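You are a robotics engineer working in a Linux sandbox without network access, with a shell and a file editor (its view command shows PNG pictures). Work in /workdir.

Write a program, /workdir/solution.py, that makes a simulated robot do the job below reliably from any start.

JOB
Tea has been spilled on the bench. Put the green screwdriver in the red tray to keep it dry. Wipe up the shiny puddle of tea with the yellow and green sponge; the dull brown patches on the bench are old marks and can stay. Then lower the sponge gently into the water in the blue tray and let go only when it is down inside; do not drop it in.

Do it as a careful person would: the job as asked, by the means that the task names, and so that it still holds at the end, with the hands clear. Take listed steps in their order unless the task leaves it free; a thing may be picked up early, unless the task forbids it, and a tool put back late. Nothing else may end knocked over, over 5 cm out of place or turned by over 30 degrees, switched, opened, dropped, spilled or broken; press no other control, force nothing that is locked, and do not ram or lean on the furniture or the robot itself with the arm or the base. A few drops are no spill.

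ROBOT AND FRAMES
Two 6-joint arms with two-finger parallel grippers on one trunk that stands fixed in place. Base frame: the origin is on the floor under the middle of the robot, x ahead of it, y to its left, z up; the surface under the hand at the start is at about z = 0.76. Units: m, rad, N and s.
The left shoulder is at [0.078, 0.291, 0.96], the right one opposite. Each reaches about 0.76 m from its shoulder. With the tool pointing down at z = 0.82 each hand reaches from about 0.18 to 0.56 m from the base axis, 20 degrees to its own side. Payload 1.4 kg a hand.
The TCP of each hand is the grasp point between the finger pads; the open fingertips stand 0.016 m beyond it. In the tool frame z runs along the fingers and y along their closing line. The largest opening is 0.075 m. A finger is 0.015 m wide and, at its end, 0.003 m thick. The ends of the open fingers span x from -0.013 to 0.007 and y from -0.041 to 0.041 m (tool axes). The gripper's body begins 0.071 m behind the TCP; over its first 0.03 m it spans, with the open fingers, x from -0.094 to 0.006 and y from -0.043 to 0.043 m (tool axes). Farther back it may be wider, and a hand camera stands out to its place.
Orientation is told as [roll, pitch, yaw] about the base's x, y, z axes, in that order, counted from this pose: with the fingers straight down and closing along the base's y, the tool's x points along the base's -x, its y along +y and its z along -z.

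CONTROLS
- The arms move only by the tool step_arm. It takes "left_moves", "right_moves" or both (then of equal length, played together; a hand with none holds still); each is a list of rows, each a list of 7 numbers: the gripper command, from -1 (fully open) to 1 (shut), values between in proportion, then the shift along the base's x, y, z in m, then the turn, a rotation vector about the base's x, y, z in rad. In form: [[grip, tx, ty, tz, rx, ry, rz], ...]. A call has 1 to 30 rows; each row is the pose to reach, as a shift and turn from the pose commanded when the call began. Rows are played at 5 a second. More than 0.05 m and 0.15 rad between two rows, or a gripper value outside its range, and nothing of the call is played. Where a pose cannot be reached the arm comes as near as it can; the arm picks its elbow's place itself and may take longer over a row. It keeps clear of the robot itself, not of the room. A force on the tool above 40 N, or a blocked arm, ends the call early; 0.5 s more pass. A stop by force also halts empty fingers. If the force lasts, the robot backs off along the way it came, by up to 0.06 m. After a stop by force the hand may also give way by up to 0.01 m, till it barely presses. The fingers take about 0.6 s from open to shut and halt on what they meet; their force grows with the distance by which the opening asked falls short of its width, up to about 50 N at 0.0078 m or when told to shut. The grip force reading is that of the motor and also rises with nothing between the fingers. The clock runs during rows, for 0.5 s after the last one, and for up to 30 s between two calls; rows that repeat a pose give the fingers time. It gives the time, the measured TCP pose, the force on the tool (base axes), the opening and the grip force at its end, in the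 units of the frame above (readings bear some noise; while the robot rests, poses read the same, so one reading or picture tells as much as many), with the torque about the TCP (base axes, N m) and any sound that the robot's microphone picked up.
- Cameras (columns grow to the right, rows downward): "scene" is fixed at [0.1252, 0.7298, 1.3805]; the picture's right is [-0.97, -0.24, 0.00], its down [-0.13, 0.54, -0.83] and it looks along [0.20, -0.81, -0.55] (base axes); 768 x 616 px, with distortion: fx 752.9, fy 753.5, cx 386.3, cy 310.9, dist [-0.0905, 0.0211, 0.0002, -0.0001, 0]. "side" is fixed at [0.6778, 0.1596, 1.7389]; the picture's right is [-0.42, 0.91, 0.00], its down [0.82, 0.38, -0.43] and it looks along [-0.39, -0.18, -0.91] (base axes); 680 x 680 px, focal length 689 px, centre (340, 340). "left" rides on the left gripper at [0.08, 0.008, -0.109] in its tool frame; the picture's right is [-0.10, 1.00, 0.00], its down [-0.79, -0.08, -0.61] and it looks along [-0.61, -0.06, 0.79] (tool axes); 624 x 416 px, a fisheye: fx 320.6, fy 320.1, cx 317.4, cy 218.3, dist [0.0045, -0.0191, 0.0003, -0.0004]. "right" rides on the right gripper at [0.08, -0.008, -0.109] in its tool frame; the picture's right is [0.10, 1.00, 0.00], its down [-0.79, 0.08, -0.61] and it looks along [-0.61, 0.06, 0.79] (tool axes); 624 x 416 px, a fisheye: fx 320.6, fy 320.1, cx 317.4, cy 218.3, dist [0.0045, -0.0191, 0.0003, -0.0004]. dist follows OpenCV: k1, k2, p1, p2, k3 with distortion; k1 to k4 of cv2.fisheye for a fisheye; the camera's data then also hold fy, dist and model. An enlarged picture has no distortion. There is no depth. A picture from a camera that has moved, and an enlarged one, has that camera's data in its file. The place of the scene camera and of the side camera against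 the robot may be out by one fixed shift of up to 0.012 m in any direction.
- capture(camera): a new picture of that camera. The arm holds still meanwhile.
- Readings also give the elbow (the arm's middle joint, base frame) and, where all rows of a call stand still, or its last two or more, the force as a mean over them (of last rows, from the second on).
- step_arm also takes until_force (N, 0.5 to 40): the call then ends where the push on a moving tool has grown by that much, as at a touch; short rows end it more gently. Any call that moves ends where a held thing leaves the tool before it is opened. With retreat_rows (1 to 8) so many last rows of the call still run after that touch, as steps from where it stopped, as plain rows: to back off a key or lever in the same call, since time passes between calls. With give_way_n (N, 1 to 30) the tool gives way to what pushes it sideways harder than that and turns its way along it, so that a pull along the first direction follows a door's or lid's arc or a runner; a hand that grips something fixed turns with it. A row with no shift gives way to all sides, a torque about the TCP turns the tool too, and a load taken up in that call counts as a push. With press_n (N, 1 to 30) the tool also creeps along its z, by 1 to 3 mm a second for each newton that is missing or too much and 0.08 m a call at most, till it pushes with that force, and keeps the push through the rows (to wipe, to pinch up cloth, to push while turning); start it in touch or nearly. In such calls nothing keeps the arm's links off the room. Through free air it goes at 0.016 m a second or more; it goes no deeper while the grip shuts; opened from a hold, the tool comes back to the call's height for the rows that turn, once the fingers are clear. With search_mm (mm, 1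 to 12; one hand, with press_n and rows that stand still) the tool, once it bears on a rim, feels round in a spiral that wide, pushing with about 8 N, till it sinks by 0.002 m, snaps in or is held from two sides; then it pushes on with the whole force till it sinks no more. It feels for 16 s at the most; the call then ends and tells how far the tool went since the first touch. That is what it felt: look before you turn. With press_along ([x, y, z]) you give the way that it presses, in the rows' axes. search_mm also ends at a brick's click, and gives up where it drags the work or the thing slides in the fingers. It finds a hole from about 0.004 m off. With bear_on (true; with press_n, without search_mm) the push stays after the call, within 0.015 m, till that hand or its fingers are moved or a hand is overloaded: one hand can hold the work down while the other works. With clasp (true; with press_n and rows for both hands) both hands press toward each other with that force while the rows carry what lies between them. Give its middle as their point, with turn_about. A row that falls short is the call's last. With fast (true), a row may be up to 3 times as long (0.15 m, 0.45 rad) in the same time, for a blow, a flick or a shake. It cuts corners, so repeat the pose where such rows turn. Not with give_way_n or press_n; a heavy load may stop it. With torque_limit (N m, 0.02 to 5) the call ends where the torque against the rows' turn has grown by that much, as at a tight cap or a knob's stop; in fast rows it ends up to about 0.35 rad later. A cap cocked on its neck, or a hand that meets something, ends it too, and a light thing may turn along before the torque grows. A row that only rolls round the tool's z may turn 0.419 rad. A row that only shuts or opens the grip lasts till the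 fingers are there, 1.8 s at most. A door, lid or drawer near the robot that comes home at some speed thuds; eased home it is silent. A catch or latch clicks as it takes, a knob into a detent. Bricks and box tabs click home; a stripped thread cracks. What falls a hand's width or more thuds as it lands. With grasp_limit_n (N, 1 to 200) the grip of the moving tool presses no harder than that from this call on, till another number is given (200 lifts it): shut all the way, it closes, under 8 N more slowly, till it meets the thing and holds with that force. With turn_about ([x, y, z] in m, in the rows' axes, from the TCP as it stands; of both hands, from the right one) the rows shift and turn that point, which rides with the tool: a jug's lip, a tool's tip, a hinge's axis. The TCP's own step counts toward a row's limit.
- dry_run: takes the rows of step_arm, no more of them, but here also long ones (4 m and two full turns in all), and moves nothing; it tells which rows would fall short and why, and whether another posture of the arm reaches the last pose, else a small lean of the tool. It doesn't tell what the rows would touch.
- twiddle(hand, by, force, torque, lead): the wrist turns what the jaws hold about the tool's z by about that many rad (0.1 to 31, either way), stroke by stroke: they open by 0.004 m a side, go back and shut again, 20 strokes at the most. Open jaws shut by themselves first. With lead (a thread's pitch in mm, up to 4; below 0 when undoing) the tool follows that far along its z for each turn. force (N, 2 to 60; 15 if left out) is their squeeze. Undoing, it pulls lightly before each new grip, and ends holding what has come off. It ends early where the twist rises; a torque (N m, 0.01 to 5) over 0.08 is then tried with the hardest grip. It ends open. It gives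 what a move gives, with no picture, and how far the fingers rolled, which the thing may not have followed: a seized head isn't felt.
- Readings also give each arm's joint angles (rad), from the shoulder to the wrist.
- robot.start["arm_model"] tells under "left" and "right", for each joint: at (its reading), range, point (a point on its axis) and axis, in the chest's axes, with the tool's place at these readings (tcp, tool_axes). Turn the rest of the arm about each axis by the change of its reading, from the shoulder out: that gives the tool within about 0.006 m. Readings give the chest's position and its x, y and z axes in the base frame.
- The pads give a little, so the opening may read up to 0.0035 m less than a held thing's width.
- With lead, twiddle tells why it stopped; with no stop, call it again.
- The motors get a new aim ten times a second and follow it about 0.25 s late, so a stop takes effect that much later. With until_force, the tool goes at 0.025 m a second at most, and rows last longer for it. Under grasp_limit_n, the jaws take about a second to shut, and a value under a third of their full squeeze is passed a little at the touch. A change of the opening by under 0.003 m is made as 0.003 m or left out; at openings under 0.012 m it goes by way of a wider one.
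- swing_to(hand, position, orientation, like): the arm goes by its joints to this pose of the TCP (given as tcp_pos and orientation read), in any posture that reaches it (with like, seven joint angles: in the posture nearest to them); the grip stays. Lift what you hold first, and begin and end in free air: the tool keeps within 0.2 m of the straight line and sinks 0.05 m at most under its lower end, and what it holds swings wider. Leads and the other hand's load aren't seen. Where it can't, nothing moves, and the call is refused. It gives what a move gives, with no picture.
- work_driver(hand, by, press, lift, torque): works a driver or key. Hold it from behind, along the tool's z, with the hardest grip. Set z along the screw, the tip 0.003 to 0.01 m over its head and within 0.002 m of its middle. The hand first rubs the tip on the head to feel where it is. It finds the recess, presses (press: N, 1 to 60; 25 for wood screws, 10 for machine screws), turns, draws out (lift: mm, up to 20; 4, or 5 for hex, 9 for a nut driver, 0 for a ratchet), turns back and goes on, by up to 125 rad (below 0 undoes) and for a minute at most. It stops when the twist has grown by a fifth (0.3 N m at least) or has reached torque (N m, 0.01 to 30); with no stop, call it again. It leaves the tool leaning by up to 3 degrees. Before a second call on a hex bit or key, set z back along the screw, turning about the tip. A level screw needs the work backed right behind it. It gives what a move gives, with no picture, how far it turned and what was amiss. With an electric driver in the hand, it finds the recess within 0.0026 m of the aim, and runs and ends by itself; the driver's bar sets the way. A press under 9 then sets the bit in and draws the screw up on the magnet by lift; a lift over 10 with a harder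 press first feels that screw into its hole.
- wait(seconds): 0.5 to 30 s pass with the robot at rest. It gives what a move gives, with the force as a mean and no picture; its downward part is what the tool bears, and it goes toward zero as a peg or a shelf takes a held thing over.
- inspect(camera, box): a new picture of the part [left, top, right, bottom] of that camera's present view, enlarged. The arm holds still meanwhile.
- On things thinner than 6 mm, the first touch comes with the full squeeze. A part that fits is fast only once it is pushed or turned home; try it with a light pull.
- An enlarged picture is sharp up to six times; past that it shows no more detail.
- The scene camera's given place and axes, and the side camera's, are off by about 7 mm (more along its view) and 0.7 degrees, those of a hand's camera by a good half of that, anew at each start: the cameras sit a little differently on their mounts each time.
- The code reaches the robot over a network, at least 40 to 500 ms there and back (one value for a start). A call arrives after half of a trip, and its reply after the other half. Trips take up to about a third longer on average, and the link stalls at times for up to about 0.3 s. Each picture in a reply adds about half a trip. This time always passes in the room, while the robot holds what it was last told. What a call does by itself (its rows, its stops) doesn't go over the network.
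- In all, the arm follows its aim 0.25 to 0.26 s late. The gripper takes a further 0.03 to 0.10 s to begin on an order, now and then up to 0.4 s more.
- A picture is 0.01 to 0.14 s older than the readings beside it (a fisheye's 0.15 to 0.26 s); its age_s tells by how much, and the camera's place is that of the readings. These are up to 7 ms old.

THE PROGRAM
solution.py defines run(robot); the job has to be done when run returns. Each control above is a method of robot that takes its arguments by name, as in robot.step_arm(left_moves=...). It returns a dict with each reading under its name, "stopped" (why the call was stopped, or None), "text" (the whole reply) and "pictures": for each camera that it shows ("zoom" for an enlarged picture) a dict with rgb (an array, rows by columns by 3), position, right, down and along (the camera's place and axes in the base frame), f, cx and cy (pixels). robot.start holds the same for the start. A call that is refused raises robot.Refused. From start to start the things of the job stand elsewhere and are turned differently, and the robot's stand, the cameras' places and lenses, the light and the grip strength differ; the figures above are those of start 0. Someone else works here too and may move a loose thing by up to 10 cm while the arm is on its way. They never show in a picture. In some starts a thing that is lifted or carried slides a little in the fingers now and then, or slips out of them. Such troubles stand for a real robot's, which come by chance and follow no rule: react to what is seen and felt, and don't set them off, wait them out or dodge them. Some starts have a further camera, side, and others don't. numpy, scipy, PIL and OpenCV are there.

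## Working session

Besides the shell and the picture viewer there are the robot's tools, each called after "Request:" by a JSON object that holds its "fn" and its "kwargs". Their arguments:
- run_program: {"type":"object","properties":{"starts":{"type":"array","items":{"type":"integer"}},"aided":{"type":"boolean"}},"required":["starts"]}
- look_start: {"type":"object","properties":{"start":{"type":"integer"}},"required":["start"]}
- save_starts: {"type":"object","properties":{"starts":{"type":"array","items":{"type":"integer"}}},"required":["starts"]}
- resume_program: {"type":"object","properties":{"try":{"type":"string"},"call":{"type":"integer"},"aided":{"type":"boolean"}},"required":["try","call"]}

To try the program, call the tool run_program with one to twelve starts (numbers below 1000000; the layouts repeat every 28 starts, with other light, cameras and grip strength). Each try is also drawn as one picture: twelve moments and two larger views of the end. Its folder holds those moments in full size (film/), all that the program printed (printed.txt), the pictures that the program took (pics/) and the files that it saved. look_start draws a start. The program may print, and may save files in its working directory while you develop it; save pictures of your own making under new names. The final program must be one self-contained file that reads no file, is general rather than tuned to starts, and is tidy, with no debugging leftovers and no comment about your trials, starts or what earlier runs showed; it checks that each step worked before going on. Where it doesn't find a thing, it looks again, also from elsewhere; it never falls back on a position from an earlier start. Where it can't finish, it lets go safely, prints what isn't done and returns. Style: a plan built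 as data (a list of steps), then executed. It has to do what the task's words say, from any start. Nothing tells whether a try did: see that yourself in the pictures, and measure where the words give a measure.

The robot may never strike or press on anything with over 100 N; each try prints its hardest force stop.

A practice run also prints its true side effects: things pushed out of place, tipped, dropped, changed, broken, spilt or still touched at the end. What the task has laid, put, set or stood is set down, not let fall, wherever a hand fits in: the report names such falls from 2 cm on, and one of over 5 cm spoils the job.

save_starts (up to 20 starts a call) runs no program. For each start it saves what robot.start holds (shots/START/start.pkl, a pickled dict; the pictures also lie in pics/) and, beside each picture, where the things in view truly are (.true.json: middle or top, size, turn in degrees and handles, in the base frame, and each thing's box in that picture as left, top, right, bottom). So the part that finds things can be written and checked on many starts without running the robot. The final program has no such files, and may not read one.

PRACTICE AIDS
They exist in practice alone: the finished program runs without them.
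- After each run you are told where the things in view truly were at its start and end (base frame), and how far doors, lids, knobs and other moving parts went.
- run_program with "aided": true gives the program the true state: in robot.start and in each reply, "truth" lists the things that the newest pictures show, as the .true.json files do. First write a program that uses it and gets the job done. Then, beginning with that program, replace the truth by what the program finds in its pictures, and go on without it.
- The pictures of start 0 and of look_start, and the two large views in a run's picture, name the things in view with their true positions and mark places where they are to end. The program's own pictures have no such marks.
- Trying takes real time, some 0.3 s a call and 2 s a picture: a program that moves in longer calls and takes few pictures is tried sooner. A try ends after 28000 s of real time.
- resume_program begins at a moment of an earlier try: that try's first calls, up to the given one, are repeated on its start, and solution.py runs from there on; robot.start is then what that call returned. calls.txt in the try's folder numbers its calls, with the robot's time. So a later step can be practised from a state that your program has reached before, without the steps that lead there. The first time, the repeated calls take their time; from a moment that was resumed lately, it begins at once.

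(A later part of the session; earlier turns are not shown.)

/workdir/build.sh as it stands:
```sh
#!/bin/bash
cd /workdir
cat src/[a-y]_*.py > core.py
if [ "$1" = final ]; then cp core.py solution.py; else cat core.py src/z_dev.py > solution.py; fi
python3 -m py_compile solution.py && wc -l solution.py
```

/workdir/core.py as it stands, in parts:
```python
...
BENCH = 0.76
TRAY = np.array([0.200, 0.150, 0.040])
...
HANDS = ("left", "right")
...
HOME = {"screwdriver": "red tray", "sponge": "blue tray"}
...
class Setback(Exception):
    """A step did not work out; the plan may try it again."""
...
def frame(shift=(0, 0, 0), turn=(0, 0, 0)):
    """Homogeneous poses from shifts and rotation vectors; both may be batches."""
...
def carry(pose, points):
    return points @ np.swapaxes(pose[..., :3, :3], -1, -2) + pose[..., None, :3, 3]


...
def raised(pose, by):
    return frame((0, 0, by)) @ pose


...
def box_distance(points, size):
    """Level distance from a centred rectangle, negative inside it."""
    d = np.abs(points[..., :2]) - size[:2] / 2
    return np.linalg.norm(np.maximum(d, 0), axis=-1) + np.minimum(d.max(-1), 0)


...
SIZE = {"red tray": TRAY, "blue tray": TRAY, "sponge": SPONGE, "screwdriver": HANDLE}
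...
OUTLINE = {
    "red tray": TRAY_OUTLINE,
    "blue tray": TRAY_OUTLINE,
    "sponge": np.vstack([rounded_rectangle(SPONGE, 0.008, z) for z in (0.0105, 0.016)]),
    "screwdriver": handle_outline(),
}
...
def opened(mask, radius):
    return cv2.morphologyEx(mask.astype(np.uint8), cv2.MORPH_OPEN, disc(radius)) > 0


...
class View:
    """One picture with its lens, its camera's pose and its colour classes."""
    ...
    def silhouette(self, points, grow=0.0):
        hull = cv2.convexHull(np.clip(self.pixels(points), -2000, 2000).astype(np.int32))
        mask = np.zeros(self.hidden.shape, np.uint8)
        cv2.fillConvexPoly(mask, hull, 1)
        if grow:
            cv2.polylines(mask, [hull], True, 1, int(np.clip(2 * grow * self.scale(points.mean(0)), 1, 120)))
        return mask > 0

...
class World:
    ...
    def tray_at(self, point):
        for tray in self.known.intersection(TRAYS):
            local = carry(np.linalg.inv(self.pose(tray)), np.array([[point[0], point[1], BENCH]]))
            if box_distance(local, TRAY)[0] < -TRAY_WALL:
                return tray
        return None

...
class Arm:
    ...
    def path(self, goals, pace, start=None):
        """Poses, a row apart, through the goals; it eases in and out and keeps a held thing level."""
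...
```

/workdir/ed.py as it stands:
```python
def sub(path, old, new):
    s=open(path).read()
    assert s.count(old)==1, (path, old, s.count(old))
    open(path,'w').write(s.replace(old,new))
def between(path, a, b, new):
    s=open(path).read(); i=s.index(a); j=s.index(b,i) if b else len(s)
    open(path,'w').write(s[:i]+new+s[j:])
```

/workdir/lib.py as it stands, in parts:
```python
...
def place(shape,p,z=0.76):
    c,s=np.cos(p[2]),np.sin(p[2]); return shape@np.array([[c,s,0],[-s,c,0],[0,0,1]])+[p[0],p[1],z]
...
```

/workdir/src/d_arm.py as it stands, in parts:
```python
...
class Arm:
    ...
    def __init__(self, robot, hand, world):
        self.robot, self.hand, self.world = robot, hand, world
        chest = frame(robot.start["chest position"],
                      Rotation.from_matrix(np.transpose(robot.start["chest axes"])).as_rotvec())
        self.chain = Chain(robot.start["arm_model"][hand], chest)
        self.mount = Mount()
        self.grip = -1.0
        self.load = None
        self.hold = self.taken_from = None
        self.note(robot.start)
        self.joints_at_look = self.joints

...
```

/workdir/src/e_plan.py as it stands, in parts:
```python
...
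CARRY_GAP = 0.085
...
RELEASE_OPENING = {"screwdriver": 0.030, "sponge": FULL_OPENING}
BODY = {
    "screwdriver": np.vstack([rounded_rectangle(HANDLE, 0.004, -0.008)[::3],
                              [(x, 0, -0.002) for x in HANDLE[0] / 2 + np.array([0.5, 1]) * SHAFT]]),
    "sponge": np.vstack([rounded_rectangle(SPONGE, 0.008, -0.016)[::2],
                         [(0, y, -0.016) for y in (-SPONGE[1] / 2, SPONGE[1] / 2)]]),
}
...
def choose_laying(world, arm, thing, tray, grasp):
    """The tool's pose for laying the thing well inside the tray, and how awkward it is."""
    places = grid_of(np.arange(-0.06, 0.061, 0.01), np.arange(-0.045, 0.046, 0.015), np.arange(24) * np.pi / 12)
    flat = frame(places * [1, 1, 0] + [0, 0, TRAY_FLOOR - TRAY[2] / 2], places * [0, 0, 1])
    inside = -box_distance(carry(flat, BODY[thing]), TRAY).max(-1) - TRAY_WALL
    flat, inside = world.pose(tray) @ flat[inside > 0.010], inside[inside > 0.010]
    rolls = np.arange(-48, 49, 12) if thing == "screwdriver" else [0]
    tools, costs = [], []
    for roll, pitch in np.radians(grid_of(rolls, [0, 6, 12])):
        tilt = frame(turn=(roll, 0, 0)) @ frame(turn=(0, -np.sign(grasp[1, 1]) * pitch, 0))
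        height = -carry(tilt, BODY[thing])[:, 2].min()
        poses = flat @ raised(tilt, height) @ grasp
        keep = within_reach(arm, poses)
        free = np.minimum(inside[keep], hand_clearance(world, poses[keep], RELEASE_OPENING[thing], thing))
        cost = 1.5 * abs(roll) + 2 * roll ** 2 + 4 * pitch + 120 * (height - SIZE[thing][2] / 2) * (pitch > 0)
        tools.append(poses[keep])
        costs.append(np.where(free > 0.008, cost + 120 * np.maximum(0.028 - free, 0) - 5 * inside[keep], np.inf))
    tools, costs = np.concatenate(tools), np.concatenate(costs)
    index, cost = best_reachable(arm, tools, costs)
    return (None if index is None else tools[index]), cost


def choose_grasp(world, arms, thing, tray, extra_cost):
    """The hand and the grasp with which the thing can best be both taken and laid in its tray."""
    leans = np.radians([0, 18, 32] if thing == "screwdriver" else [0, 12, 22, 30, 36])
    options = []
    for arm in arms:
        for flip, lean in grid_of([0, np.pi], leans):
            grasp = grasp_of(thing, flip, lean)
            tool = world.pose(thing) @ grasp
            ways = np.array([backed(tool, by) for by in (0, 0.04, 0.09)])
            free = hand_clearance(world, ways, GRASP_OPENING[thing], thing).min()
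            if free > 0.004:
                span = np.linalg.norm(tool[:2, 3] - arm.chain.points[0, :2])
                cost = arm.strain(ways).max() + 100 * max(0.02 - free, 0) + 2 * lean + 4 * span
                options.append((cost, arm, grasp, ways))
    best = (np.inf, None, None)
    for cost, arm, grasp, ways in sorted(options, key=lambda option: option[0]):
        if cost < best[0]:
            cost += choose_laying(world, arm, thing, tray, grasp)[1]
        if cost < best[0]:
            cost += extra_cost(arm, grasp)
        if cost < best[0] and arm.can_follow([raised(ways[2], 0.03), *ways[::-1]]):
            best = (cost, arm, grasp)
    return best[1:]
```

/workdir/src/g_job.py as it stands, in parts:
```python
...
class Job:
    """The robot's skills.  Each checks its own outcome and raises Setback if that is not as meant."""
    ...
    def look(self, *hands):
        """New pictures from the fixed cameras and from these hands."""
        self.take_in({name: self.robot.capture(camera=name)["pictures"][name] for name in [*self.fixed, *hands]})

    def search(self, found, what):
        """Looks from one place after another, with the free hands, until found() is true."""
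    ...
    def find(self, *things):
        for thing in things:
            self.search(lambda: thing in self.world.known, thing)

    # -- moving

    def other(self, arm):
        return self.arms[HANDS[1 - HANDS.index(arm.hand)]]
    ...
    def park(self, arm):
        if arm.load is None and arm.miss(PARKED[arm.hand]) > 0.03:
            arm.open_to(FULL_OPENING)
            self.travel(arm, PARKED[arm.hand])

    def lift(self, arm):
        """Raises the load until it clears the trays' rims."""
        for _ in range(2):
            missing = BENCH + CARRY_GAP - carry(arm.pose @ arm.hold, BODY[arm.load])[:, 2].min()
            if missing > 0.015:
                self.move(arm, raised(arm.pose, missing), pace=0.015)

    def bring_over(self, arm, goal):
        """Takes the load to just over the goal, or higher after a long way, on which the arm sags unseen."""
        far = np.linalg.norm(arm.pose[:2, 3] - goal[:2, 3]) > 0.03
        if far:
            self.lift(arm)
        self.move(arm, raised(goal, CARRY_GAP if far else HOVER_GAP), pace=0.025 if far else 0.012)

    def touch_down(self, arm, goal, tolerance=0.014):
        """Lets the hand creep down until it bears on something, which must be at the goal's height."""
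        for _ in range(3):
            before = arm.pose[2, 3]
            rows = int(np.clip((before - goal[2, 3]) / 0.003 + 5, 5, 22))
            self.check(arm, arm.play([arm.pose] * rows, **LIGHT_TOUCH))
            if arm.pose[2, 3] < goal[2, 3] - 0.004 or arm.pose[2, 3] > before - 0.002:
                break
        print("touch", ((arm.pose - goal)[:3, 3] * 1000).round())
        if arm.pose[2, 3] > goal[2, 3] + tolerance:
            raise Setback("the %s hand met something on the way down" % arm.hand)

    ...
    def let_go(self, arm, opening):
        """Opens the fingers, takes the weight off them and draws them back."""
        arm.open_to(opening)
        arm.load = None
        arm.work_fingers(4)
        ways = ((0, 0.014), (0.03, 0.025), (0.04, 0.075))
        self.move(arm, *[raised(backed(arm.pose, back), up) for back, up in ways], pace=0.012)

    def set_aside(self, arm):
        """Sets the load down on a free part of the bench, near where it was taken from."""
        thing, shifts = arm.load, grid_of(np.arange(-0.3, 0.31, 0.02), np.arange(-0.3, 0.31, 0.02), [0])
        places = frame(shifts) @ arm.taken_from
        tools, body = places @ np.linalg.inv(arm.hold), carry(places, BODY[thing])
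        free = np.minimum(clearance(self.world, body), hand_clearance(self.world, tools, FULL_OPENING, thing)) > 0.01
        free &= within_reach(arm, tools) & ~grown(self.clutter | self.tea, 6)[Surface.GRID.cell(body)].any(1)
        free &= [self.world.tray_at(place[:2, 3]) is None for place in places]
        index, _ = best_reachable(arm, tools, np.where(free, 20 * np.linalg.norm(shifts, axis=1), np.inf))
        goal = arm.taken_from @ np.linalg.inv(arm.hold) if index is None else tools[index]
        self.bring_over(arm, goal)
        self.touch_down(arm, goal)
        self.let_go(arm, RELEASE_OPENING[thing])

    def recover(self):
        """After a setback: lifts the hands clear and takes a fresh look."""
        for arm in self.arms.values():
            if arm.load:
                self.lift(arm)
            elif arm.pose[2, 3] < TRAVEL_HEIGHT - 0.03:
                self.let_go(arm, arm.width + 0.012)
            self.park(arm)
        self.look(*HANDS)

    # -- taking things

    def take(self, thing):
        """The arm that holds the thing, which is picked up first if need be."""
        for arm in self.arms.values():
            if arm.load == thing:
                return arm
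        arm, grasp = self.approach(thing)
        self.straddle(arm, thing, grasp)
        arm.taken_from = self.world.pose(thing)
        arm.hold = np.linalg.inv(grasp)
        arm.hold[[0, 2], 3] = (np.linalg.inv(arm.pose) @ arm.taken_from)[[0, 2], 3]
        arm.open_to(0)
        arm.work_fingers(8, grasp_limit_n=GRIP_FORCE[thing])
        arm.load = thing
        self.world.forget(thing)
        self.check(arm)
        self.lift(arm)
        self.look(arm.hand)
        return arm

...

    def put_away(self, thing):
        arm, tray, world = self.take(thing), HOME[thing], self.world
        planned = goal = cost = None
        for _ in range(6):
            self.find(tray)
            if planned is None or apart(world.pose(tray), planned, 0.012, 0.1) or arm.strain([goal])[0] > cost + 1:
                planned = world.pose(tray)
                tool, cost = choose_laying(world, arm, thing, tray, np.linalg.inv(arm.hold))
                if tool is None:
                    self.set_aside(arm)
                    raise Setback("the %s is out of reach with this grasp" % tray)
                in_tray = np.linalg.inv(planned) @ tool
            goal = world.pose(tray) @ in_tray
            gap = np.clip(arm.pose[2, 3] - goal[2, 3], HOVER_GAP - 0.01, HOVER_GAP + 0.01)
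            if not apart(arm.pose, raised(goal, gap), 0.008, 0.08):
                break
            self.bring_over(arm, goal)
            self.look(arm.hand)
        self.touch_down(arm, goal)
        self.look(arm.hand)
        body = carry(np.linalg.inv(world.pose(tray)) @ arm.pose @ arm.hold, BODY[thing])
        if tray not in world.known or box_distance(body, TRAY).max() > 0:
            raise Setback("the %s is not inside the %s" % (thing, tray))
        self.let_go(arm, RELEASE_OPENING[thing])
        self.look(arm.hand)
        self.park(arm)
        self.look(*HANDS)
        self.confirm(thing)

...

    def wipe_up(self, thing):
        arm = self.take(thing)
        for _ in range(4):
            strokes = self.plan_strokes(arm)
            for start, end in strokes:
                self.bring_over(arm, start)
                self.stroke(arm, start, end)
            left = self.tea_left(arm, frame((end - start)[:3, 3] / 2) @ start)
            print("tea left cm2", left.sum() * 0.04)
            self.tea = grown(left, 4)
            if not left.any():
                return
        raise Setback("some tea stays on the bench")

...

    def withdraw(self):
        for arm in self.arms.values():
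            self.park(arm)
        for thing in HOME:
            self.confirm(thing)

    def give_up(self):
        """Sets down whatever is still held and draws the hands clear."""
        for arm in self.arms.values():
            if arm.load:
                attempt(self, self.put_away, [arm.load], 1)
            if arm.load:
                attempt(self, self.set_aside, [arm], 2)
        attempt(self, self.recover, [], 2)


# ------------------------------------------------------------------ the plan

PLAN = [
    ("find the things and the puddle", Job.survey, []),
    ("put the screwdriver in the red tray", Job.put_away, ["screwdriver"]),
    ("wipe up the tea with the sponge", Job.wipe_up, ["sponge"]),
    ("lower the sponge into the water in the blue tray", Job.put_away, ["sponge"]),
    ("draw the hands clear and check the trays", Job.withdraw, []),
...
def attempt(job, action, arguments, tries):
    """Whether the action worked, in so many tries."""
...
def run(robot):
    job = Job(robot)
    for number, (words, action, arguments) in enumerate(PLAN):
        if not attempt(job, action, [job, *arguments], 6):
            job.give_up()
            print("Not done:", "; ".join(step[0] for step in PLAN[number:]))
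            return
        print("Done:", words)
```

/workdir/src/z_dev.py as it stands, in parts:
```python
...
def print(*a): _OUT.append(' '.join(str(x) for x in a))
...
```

View /workdir/tmp/m2.png

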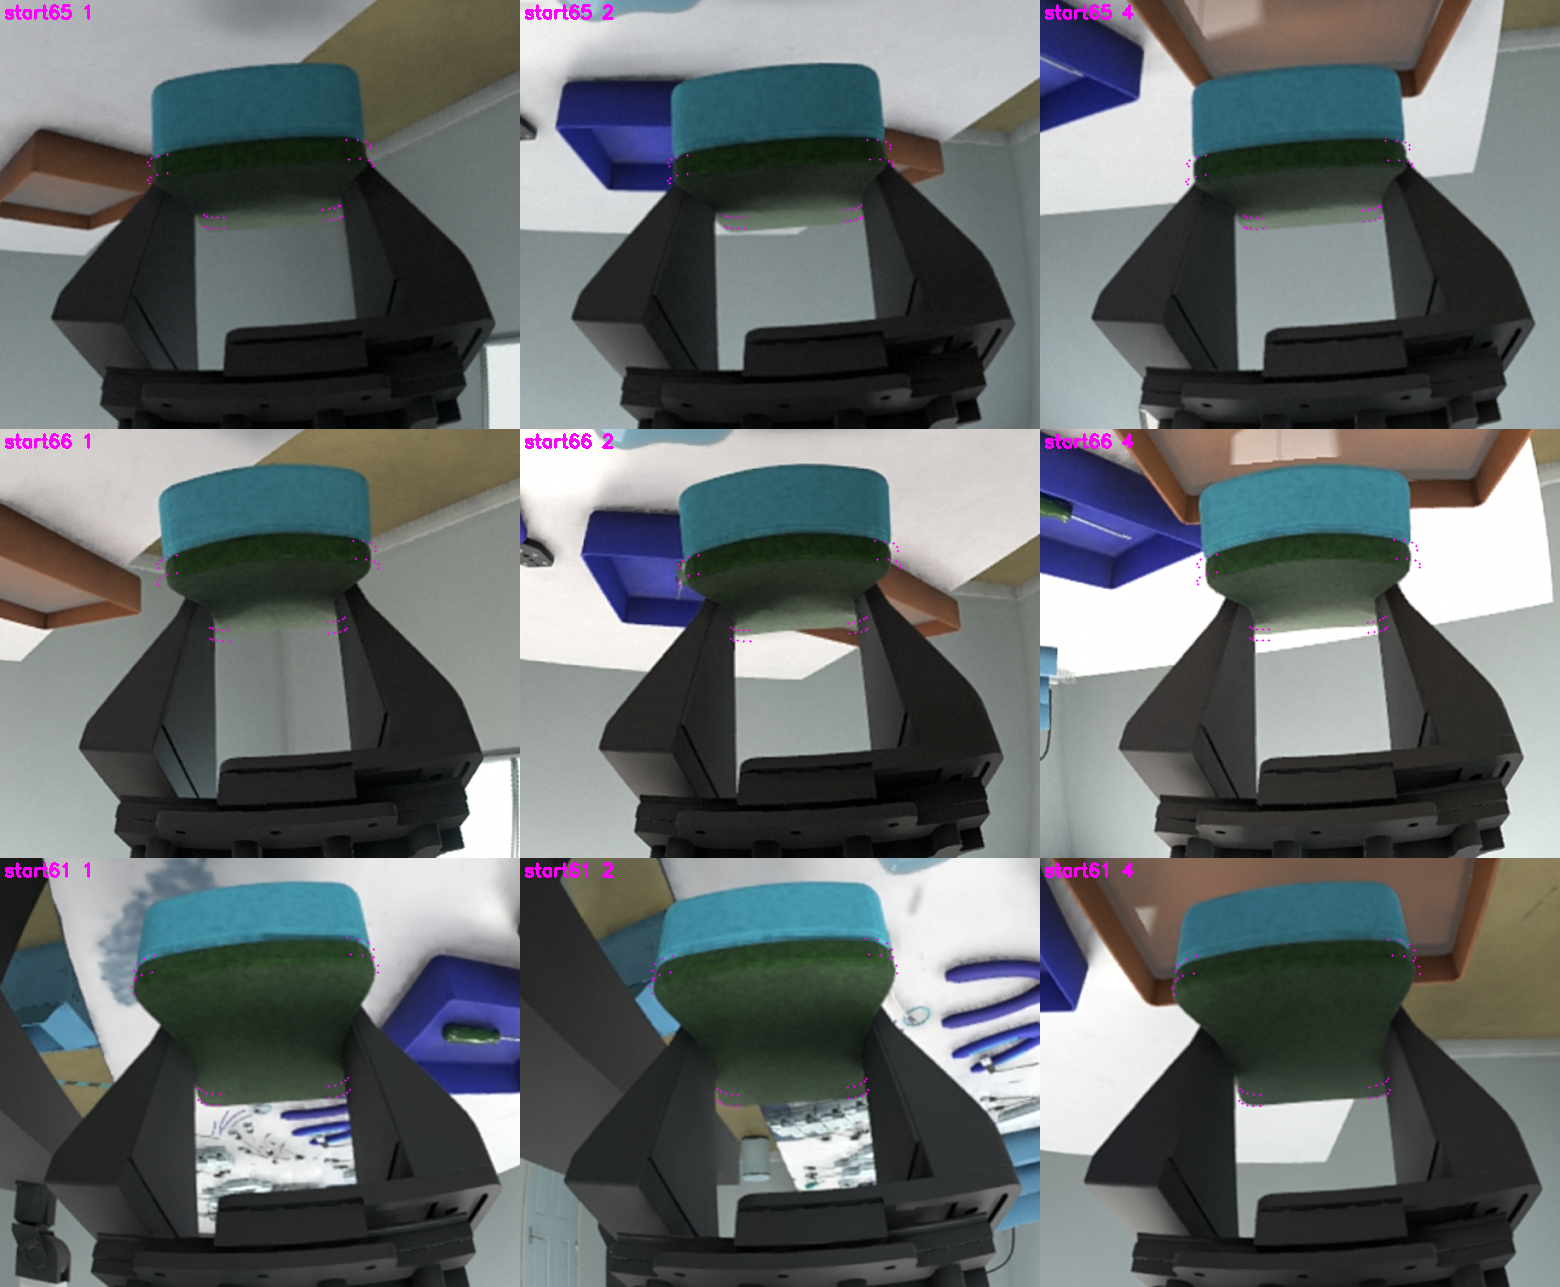

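View /workdir/tmp/m1.png

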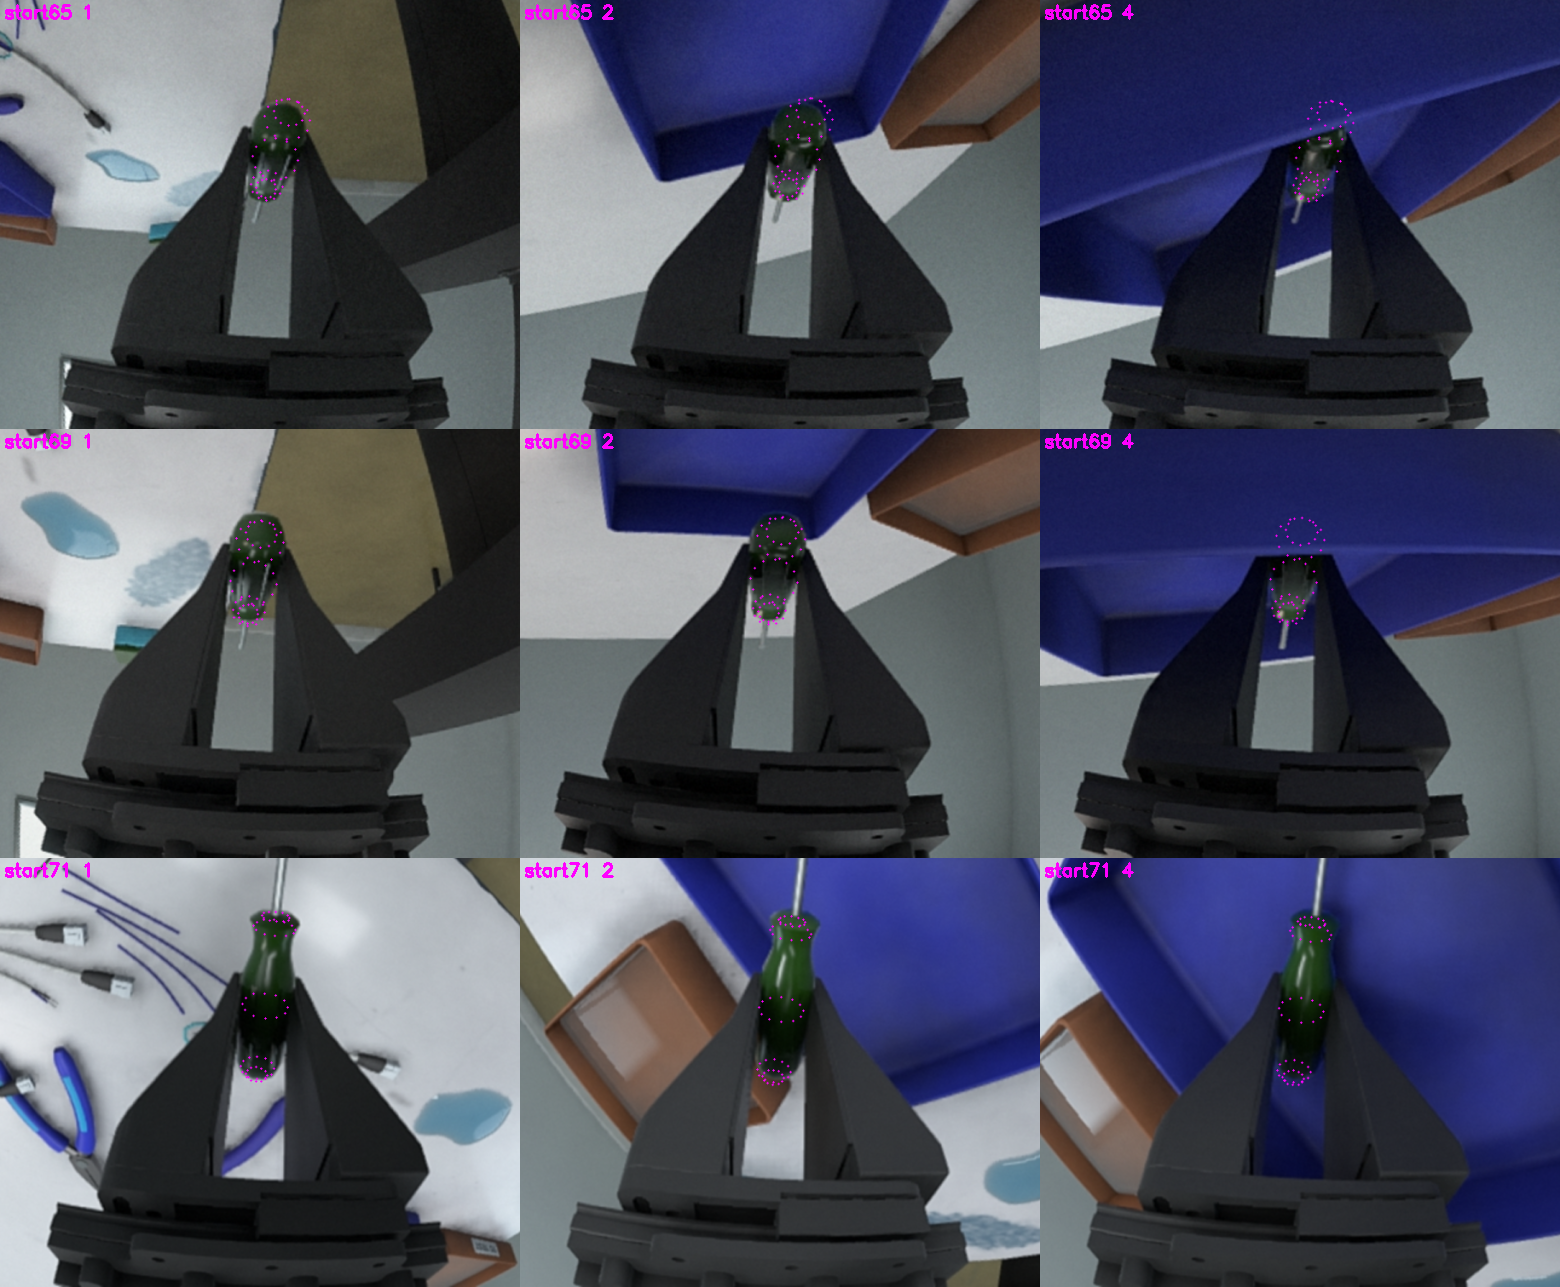

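```bash
cd /workdir; cat > tmp/t_slide2.py <<'EOF'
import sys,glob,pickle,numpy as np,cv2
sys.path.insert(0,'/workdir')
from core import *
for run in sorted(sum((glob.glob('runs/'+a) for a in sys.argv[1:]),[])):
    try: s,L=pickle.load(open(run+'/log.pkl','rb'))
    except Exception: continue
    last={}; out=[]; prev=None; w=None
    for e in L:
        if e[0]=='step_arm': rep=e[2]
        if e[0]=='capture':
            for c,(meta,png) in e[3].items(): last[c]=dict(meta,rgb=cv2.imdecode(png,1))
        if e[0]=='look':
            for h,(pose,hold,load) in e[2].items():
                if load and h in e[1]:
                    v=View(h,last[h]); v.pose=e[1][h]
                    m=v.green&v.silhouette(carry(pose@hold,OUTLINE[load]),0.015)
                    r,c=np.nonzero(opened(m,1))
                    if load!=prev: out.append('| '+load[:2]); prev=load
                    out.append(f"{np.percentile(r,1):.0f}/{rep[h+'_width']*1000:.0f}" if len(r) else '-')
    print(run[5:],*out)
EOF
python3 tmp/t_slide2.py '009_*' '01*'
```

```text
009_start14 | sc 161/17 166/17 177/17 | sp 125/46 125/46 127/46 127/46 135/46
009_start19 | sc 115/17 118/17 118/17 122/17 | sp 97/46 96/46 97/46 97/46 99/46
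009_start2 | sc 135/17 138/17 146/17 | sp 170/46 170/46 172/46 172/46 -
009_start9 | sc 157/17 171/17
012_start32 | sc 146/17 150/17 150/17 160/17 | sp 160/47 159/47 160/47 160/47 160/47 178/47
012_start33 | sc 150/17 154/17 159/17 171/17 | sp 133/46 133/46 133/46 133/46 133/46 142/46
012_start44 | sc 137/17 137/17 138/17 139/17 | sp 107/45 107/45 108/46 108/46 108/46 111/46
012_start51 | sc 173/17 177/17 176/17 187/17 | sp 177/46 177/46 179/46 179/46 179/46 198/46
012_start53 | sc 160/17 162/17 167/17 177/17 | sp 94/46 94/46 95/46 95/46 95/46 95/46 95/46 95/46 95/46 95/46 95/46 95/46 96/46 95/46 98/47
012_start9 | sc 157/17 164/17 172/17 197/17 | sp 180/46 180/46 182/46 183/46 183/46 183/46 184/46 184/46 184/46 184/46 184/46 184/46 -
013_start34 | sc 161/17 160/17 166/17 173/17 | sp 148/48 148/48 149/48 148/48 149/48 165/48
013_start35 | sc 156/17 158/17 165/17 179/17 | sp 122/52 122/52 122/52 123/52 123/52 128/52
013_start36 | sc 138/17 139/17 139/17 142/17 | sp 114/53 113/53 115/53 116/53 115/53 118/53
013_start38 | sc 134/17 138/17 140/17 148/17 | sp 167/53 167/53 169/53 168/53 168/53 200/53
013_start40 | sc 125/17 125/17 125/17 128/17 | sp 124/53 124/53 125/53 125/53 125/53 134/53
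013_start53 | sc 159/17 161/17 163/17 169/17 | sp 98/54 98/54 99/54 99/54 99/54 103/54
013_start57 | sc 160/17 165/17 169/17 176/17 | sp 149/51 148/51 148/51 149/51 149/51 161/51
013_start9 | sc 159/17 166/17 174/17 224/17 | sp 182/50 182/50 183/50 183/50 183/50 -
014_start60 | sc 152/17 155/17 156/17 164/17 | sp 162/48 163/48 163/48 163/48 163/48 179/48
014_start61 | sc 154/17 156/17 163/17 175/17 | sp 147/52 147/52 148/52 147/52 147/52 155/52
014_start62 | sc 148/17 150/17 153/17 161/17 | sp 157/51 157/51 158/51 158/51 158/51 168/51
014_start63 | sc 157/17 159/17 165/17 176/17 | sp 130/52 130/52 130/52 131/52 131/52 137/52
014_start64 | sc 138/17 139/17 139/17 142/17 | sp 96/53 95/53 96/53 97/53 97/53 99/53
014_start65 | sc 163/17 169/17 174/17 184/17 | sp 189/54 189/54 190/54 190/54 190/54 -
014_start66 | sc 143/17 149/17 153/17 161/17 | sp 163/46 163/46 163/46 163/46 163/46 195/46
014_start67 | sc 146/17 147/17 147/17 149/17 | sp 177/51 177/51 179/51 178/51 178/51 188/51
014_start68 | sc 138/17 138/17 138/17 141/17 | sp 127/51 126/51 126/51 126/51 126/51 135/51
014_start69 | sc 148/17 154/17 160/17 182/17 | sp 163/50 163/50 163/50 163/50 163/50 176/50
014_start70 | sc 129/17 131/17 133/17 135/17 | sp 143/50 143/50 143/50 143/50 143/50 150/50
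014_start71 | sc 126/17 126/17 127/17 128/17 | sp 124/48 124/48 124/48 124/48 124/48 132/48
```

```bash
cd /workdir; cp -r src tmp/src_014; cat > tmp/edit1.py <<'EOF'
from ed import *
g='src/g_job.py'
sub(g,'def touch_down(self, arm, goal, tolerance=0.014):','def touch_down(self, arm, goal, tolerance=0.02):')
sub(g,'''        self.bring_over(arm, goal)
        self.touch_down(arm, goal)
        self.let_go(arm, RELEASE_OPENING[thing])

    def recover(self):
        """After a setback: lifts the hands clear and takes a fresh look."""
        for arm in self.arms.values():
            if arm.load:
                self.lift(arm)
            elif''','''        self.bring_over(arm, goal)
        self.set_down(arm)

    def set_down(self, arm):
        """Lowers the load, where it is, until it rests on something, and lets go."""
        self.touch_down(arm, raised(arm.pose, -self.height_of_load(arm)), np.inf)
        self.let_go(arm, RELEASE_OPENING[arm.load])

    def recover(self):
        """After a setback: lifts the hands clear and takes a fresh look.

        A load that has met with two setbacks may have slid in the fingers; it is set aside, to be taken anew.
        """
        for arm in self.arms.values():
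            if arm.load:
                arm.setbacks += 1
                self.lift(arm)
                if arm.setbacks > 1:
                    self.set_aside(arm)
            elif''')
sub(g,'''    def lift(self, arm):
        """Raises the load until it clears the trays' rims."""
        for _ in range(2):
            missing = BENCH + CARRY_GAP - carry(arm.pose @ arm.hold, BODY[arm.load])[:, 2].min()
''','''    def height_of_load(self, arm):
        return carry(arm.pose @ arm.hold, BODY[arm.load])[:, 2].min() - BENCH

    def lift(self, arm):
        """Raises the load until it clears the trays' rims."""
        for _ in range(2):
            missing = CARRY_GAP - self.height_of_load(arm)
''')
sub(g,"        arm.load = thing\n","        arm.load, arm.setbacks = thing, 0\n")
sub('src/d_arm.py',"        self.load = None\n        self.hold = self.taken_from = None\n","        self.load = self.hold = self.taken_from = None\n        self.setbacks = 0\n")
sub(g,'''            self.search(lambda: thing in self.world.known, thing)
''','''            self.search(lambda: thing in self.world.known, thing)

    def lies_home(self, thing):
        return thing in self.world.known and self.world.tray_at(self.world.pose(thing)[:2, 3]) == HOME[thing]
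''')
sub(g,'''    def put_away(self, thing):
        arm, tray, world = self.take(thing), HOME[thing], self.world
        planned = goal = cost = None
        for _ in range(6):
            self.find(tray)
''','''    def put_away(self, thing):
        """Lays the thing in its tray.  One that has slipped in by itself is taken up and laid anew, if a hand fits."""
        tray, world = HOME[thing], self.world
        if self.lies_home(thing) and choose_grasp(world, self.arms.values(), thing, tray)[0] is None:
            print("The %s lies in the %s where no hand fits; it is left there." % (thing, tray))
            return
        arm = self.take(thing)
        goal = self.hover(arm, tray)
        self.touch_down(arm, goal)
        self.look(arm.hand)
        body = carry(np.linalg.inv(world.pose(tray)) @ arm.pose @ arm.hold, BODY[thing])
        if tray not in world.known or box_distance(body, TRAY).max() > 0:
            raise Setback("the %s is not inside the %s" % (thing, tray))
        self.let_go(arm, RELEASE_OPENING[thing])
        self.look(arm.hand)
        self.park(arm)
        self.look(*HANDS)
        self.find(thing, tray)
        if not self.lies_home(thing):
            raise Setback("the %s does not lie in the %s" % (thing, tray))

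    def hover(self, arm, tray):
        """Brings the load just over its place in the tray, looking as it goes; gives the tool's pose for that place."""
        thing, world = arm.load, self.world
        planned = goal = cost = None
        for _ in range(6):
            self.find(tray)
''')
between(g,'''        self.touch_down(arm, goal)
        self.look(arm.hand)
        body = carry(np.linalg.inv(world.pose(tray)) @ arm.pose @ arm.hold, BODY[thing])
        if tray not in world.known or box_distance(body, TRAY).max() > 0:
            raise Setback("the %s is not inside the %s" % (thing, tray))
        self.let_go(arm, RELEASE_OPENING[thing])
        self.look(arm.hand)
        self.park(arm)
        self.look(*HANDS)
        self.confirm''','    def wipe_up','        return goal\n\n')
between(g,'    def withdraw(self):','# ------------------------------------------------------------------ the plan','''    def withdraw(self):
        for arm in self.arms.values():
            self.park(arm)
        for thing in HOME:
            if not self.lies_home(thing):
                self.put_away(thing)

    def give_up(self):
        """Sets down whatever is still held, in its tray if it can, and draws the hands clear."""
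        for arm in self.arms.values():
            for action, argument in ((self.put_away, arm.load), (self.set_aside, arm), (self.set_down, arm)):
                if arm.load:
                    attempt(self, action, [argument], 1)
        attempt(self, self.recover, [], 2)


''')
sub(g,'''    ("wipe up the tea''','''    ("look the bench over again", Job.survey, []),
    ("wipe up the tea''')
sub(g,'''            print("Not done:", "; ".join(step[0] for step in PLAN[number:]))
            return
''','''            for words, action, arguments in PLAN[number:]:
                if not (action is Job.put_away and job.lies_home(*arguments)):
                    print("Not done:", words)
            return
''')
e='src/e_plan.py'
sub(e,'def choose_grasp(world, arms, thing, tray, extra_cost):','def choose_grasp(world, arms, thing, tray, extra_cost=lambda arm, grasp: 0.0):')
sub(e,'''        tilt = frame(turn=(roll, 0, 0)) @ frame(turn=(0, -np.sign(grasp[1, 1]) * pitch, 0))
        height = -carry(tilt, BODY[thing])[:, 2].min()
        poses = flat @ raised(tilt, height) @ grasp
''','''        nod = frame(turn=(0, -np.sign(grasp[1, 1]) * pitch, 0))
        tilt = frame(turn=(roll, 0, 0)) @ nod
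        poses = flat @ raised(tilt, -carry(tilt, BODY[thing])[:, 2].min()) @ grasp
''')
sub(e,'''        cost = 1.5 * abs(roll) + 2 * roll ** 2 + 4 * pitch + 120 * (height - SIZE[thing][2] / 2) * (pitch > 0)
''','''        settling = -carry(nod, BODY[thing])[:, 2].min() - SIZE[thing][2] / 2
        cost = 1.5 * abs(roll) + 2 * roll ** 2 + 4 * pitch + 120 * settling
''')
EOF
cat ed.py; PYTHONPATH=. python3 tmp/edit1.py && ./build.sh && sed -n '/def hover/,/def wipe_up/p' src/g_job.py
python3 - <<'EOF'
import glob,pickle
print([ (r[5:]) for r in sorted(glob.glob('runs/01*')) if glob.glob(r+'/log.pkl') and 'side' not in pickle.load(open(r+'/log.pkl','rb'))[0]['pictures']])
print([n for n in range(80) if 'side' not in pickle.load(open(f'shots/{n}/start.pkl','rb'))['pictures']])
EOF
cat tmp/t_plan3.py
```

```text
def sub(path, old, new):
    s=open(path).read()
    assert s.count(old)==1, (path, old, s.count(old))
    open(path,'w').write(s.replace(old,new))
def between(path, a, b, new):
    s=open(path).read(); i=s.index(a); j=s.index(b,i) if b else len(s)
    open(path,'w').write(s[:i]+new+s[j:])
1400 solution.py
    def hover(self, arm, tray):
        """Brings the load just over its place in the tray, looking as it goes; gives the tool's pose for that place."""
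        thing, world = arm.load, self.world
        planned = goal = cost = None
        for _ in range(6):
            self.find(tray)
            if planned is None or apart(world.pose(tray), planned, 0.012, 0.1) or arm.strain([goal])[0] > cost + 1:
                planned = world.pose(tray)
                tool, cost = choose_laying(world, arm, thing, tray, np.linalg.inv(arm.hold))
                if tool is None:
                    self.set_aside(arm)
                    raise Setback("the %s is out of reach with this grasp" % tray)
                in_tray = np.linalg.inv(planned) @ tool
            goal = world.pose(tray) @ in_tray
            gap = np.clip(arm.pose[2, 3] - goal[2, 3], HOVER_GAP - 0.01, HOVER_GAP + 0.01)
            if not apart(arm.pose, raised(goal, gap), 0.008, 0.08):
                break
            self.bring_over(arm, goal)
            self.look(arm.hand)
        return goal

    def wipe_up(self, thing):
[]
[]
import sys,time; sys.path.insert(0,'/workdir')
import lib
from core import *
class R:
    Refused=KeyError
    def dry_run(s,**k): return {}
from multiprocessing import Pool
def one(i):
    s=lib.load(i); r=R(); r.start=s
    w=World(); arms=[Arm(r,h,w) for h in HANDS]; T=lib.tposes(lib.truth(i)); d=T['driver']
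    P={'red tray':T['red'],'blue tray':T['blue'],'sponge':T['sponge'],'screwdriver':np.array([d[0]-.0315*np.cos(d[2]),d[1]-.0315*np.sin(d[2]),d[2]])}
    for t in P: w.x[w.slot[t]]=P[t]; w.known.add(t)
    out=f'{i:2d}'
    for t in HOME:
        t0=time.time(); arm,g=choose_grasp(w,arms,t,HOME[t],lambda a,g:0); t0=time.time()-t0
        if arm is None: out+=' NONE'; continue
        eg=arm.chain.solve((w.pose(t)@g)[None])[0][0,2]
        w.known.discard(t); tool,c=choose_laying(w,arm,t,HOME[t],g); m=tool@np.linalg.inv(g)
        e=arm.chain.solve(np.array([tool,raised(tool,CARRY_GAP)]))[0][:,2]
        ins=-box_distance(carry(np.linalg.inv(w.pose(HOME[t]))@m,BODY[t]),TRAY).max()-TRAY_WALL
        out+=f" | {arm.hand[0]} lean {np.degrees(np.arccos(-g[2,2])):2.0f} eg {eg:.2f} tilt {np.degrees(np.arcsin(m[2,0])):3.0f},{np.degrees(np.arcsin(m[2,1])):3.0f} e {e[0]:.2f} {e[1]:.2f} in {ins*1000:2.0f} free {hand_clearance(w,tool[None],RELEASE_OPENING[t],t)[0]*1000:2.0f} c {c:4.1f} {t0:2.0f}s"
    return out
if __name__=='__main__':
    cv2.setNumThreads(0)
    print('\n'.join(Pool(2).map(one,range(28))))
```

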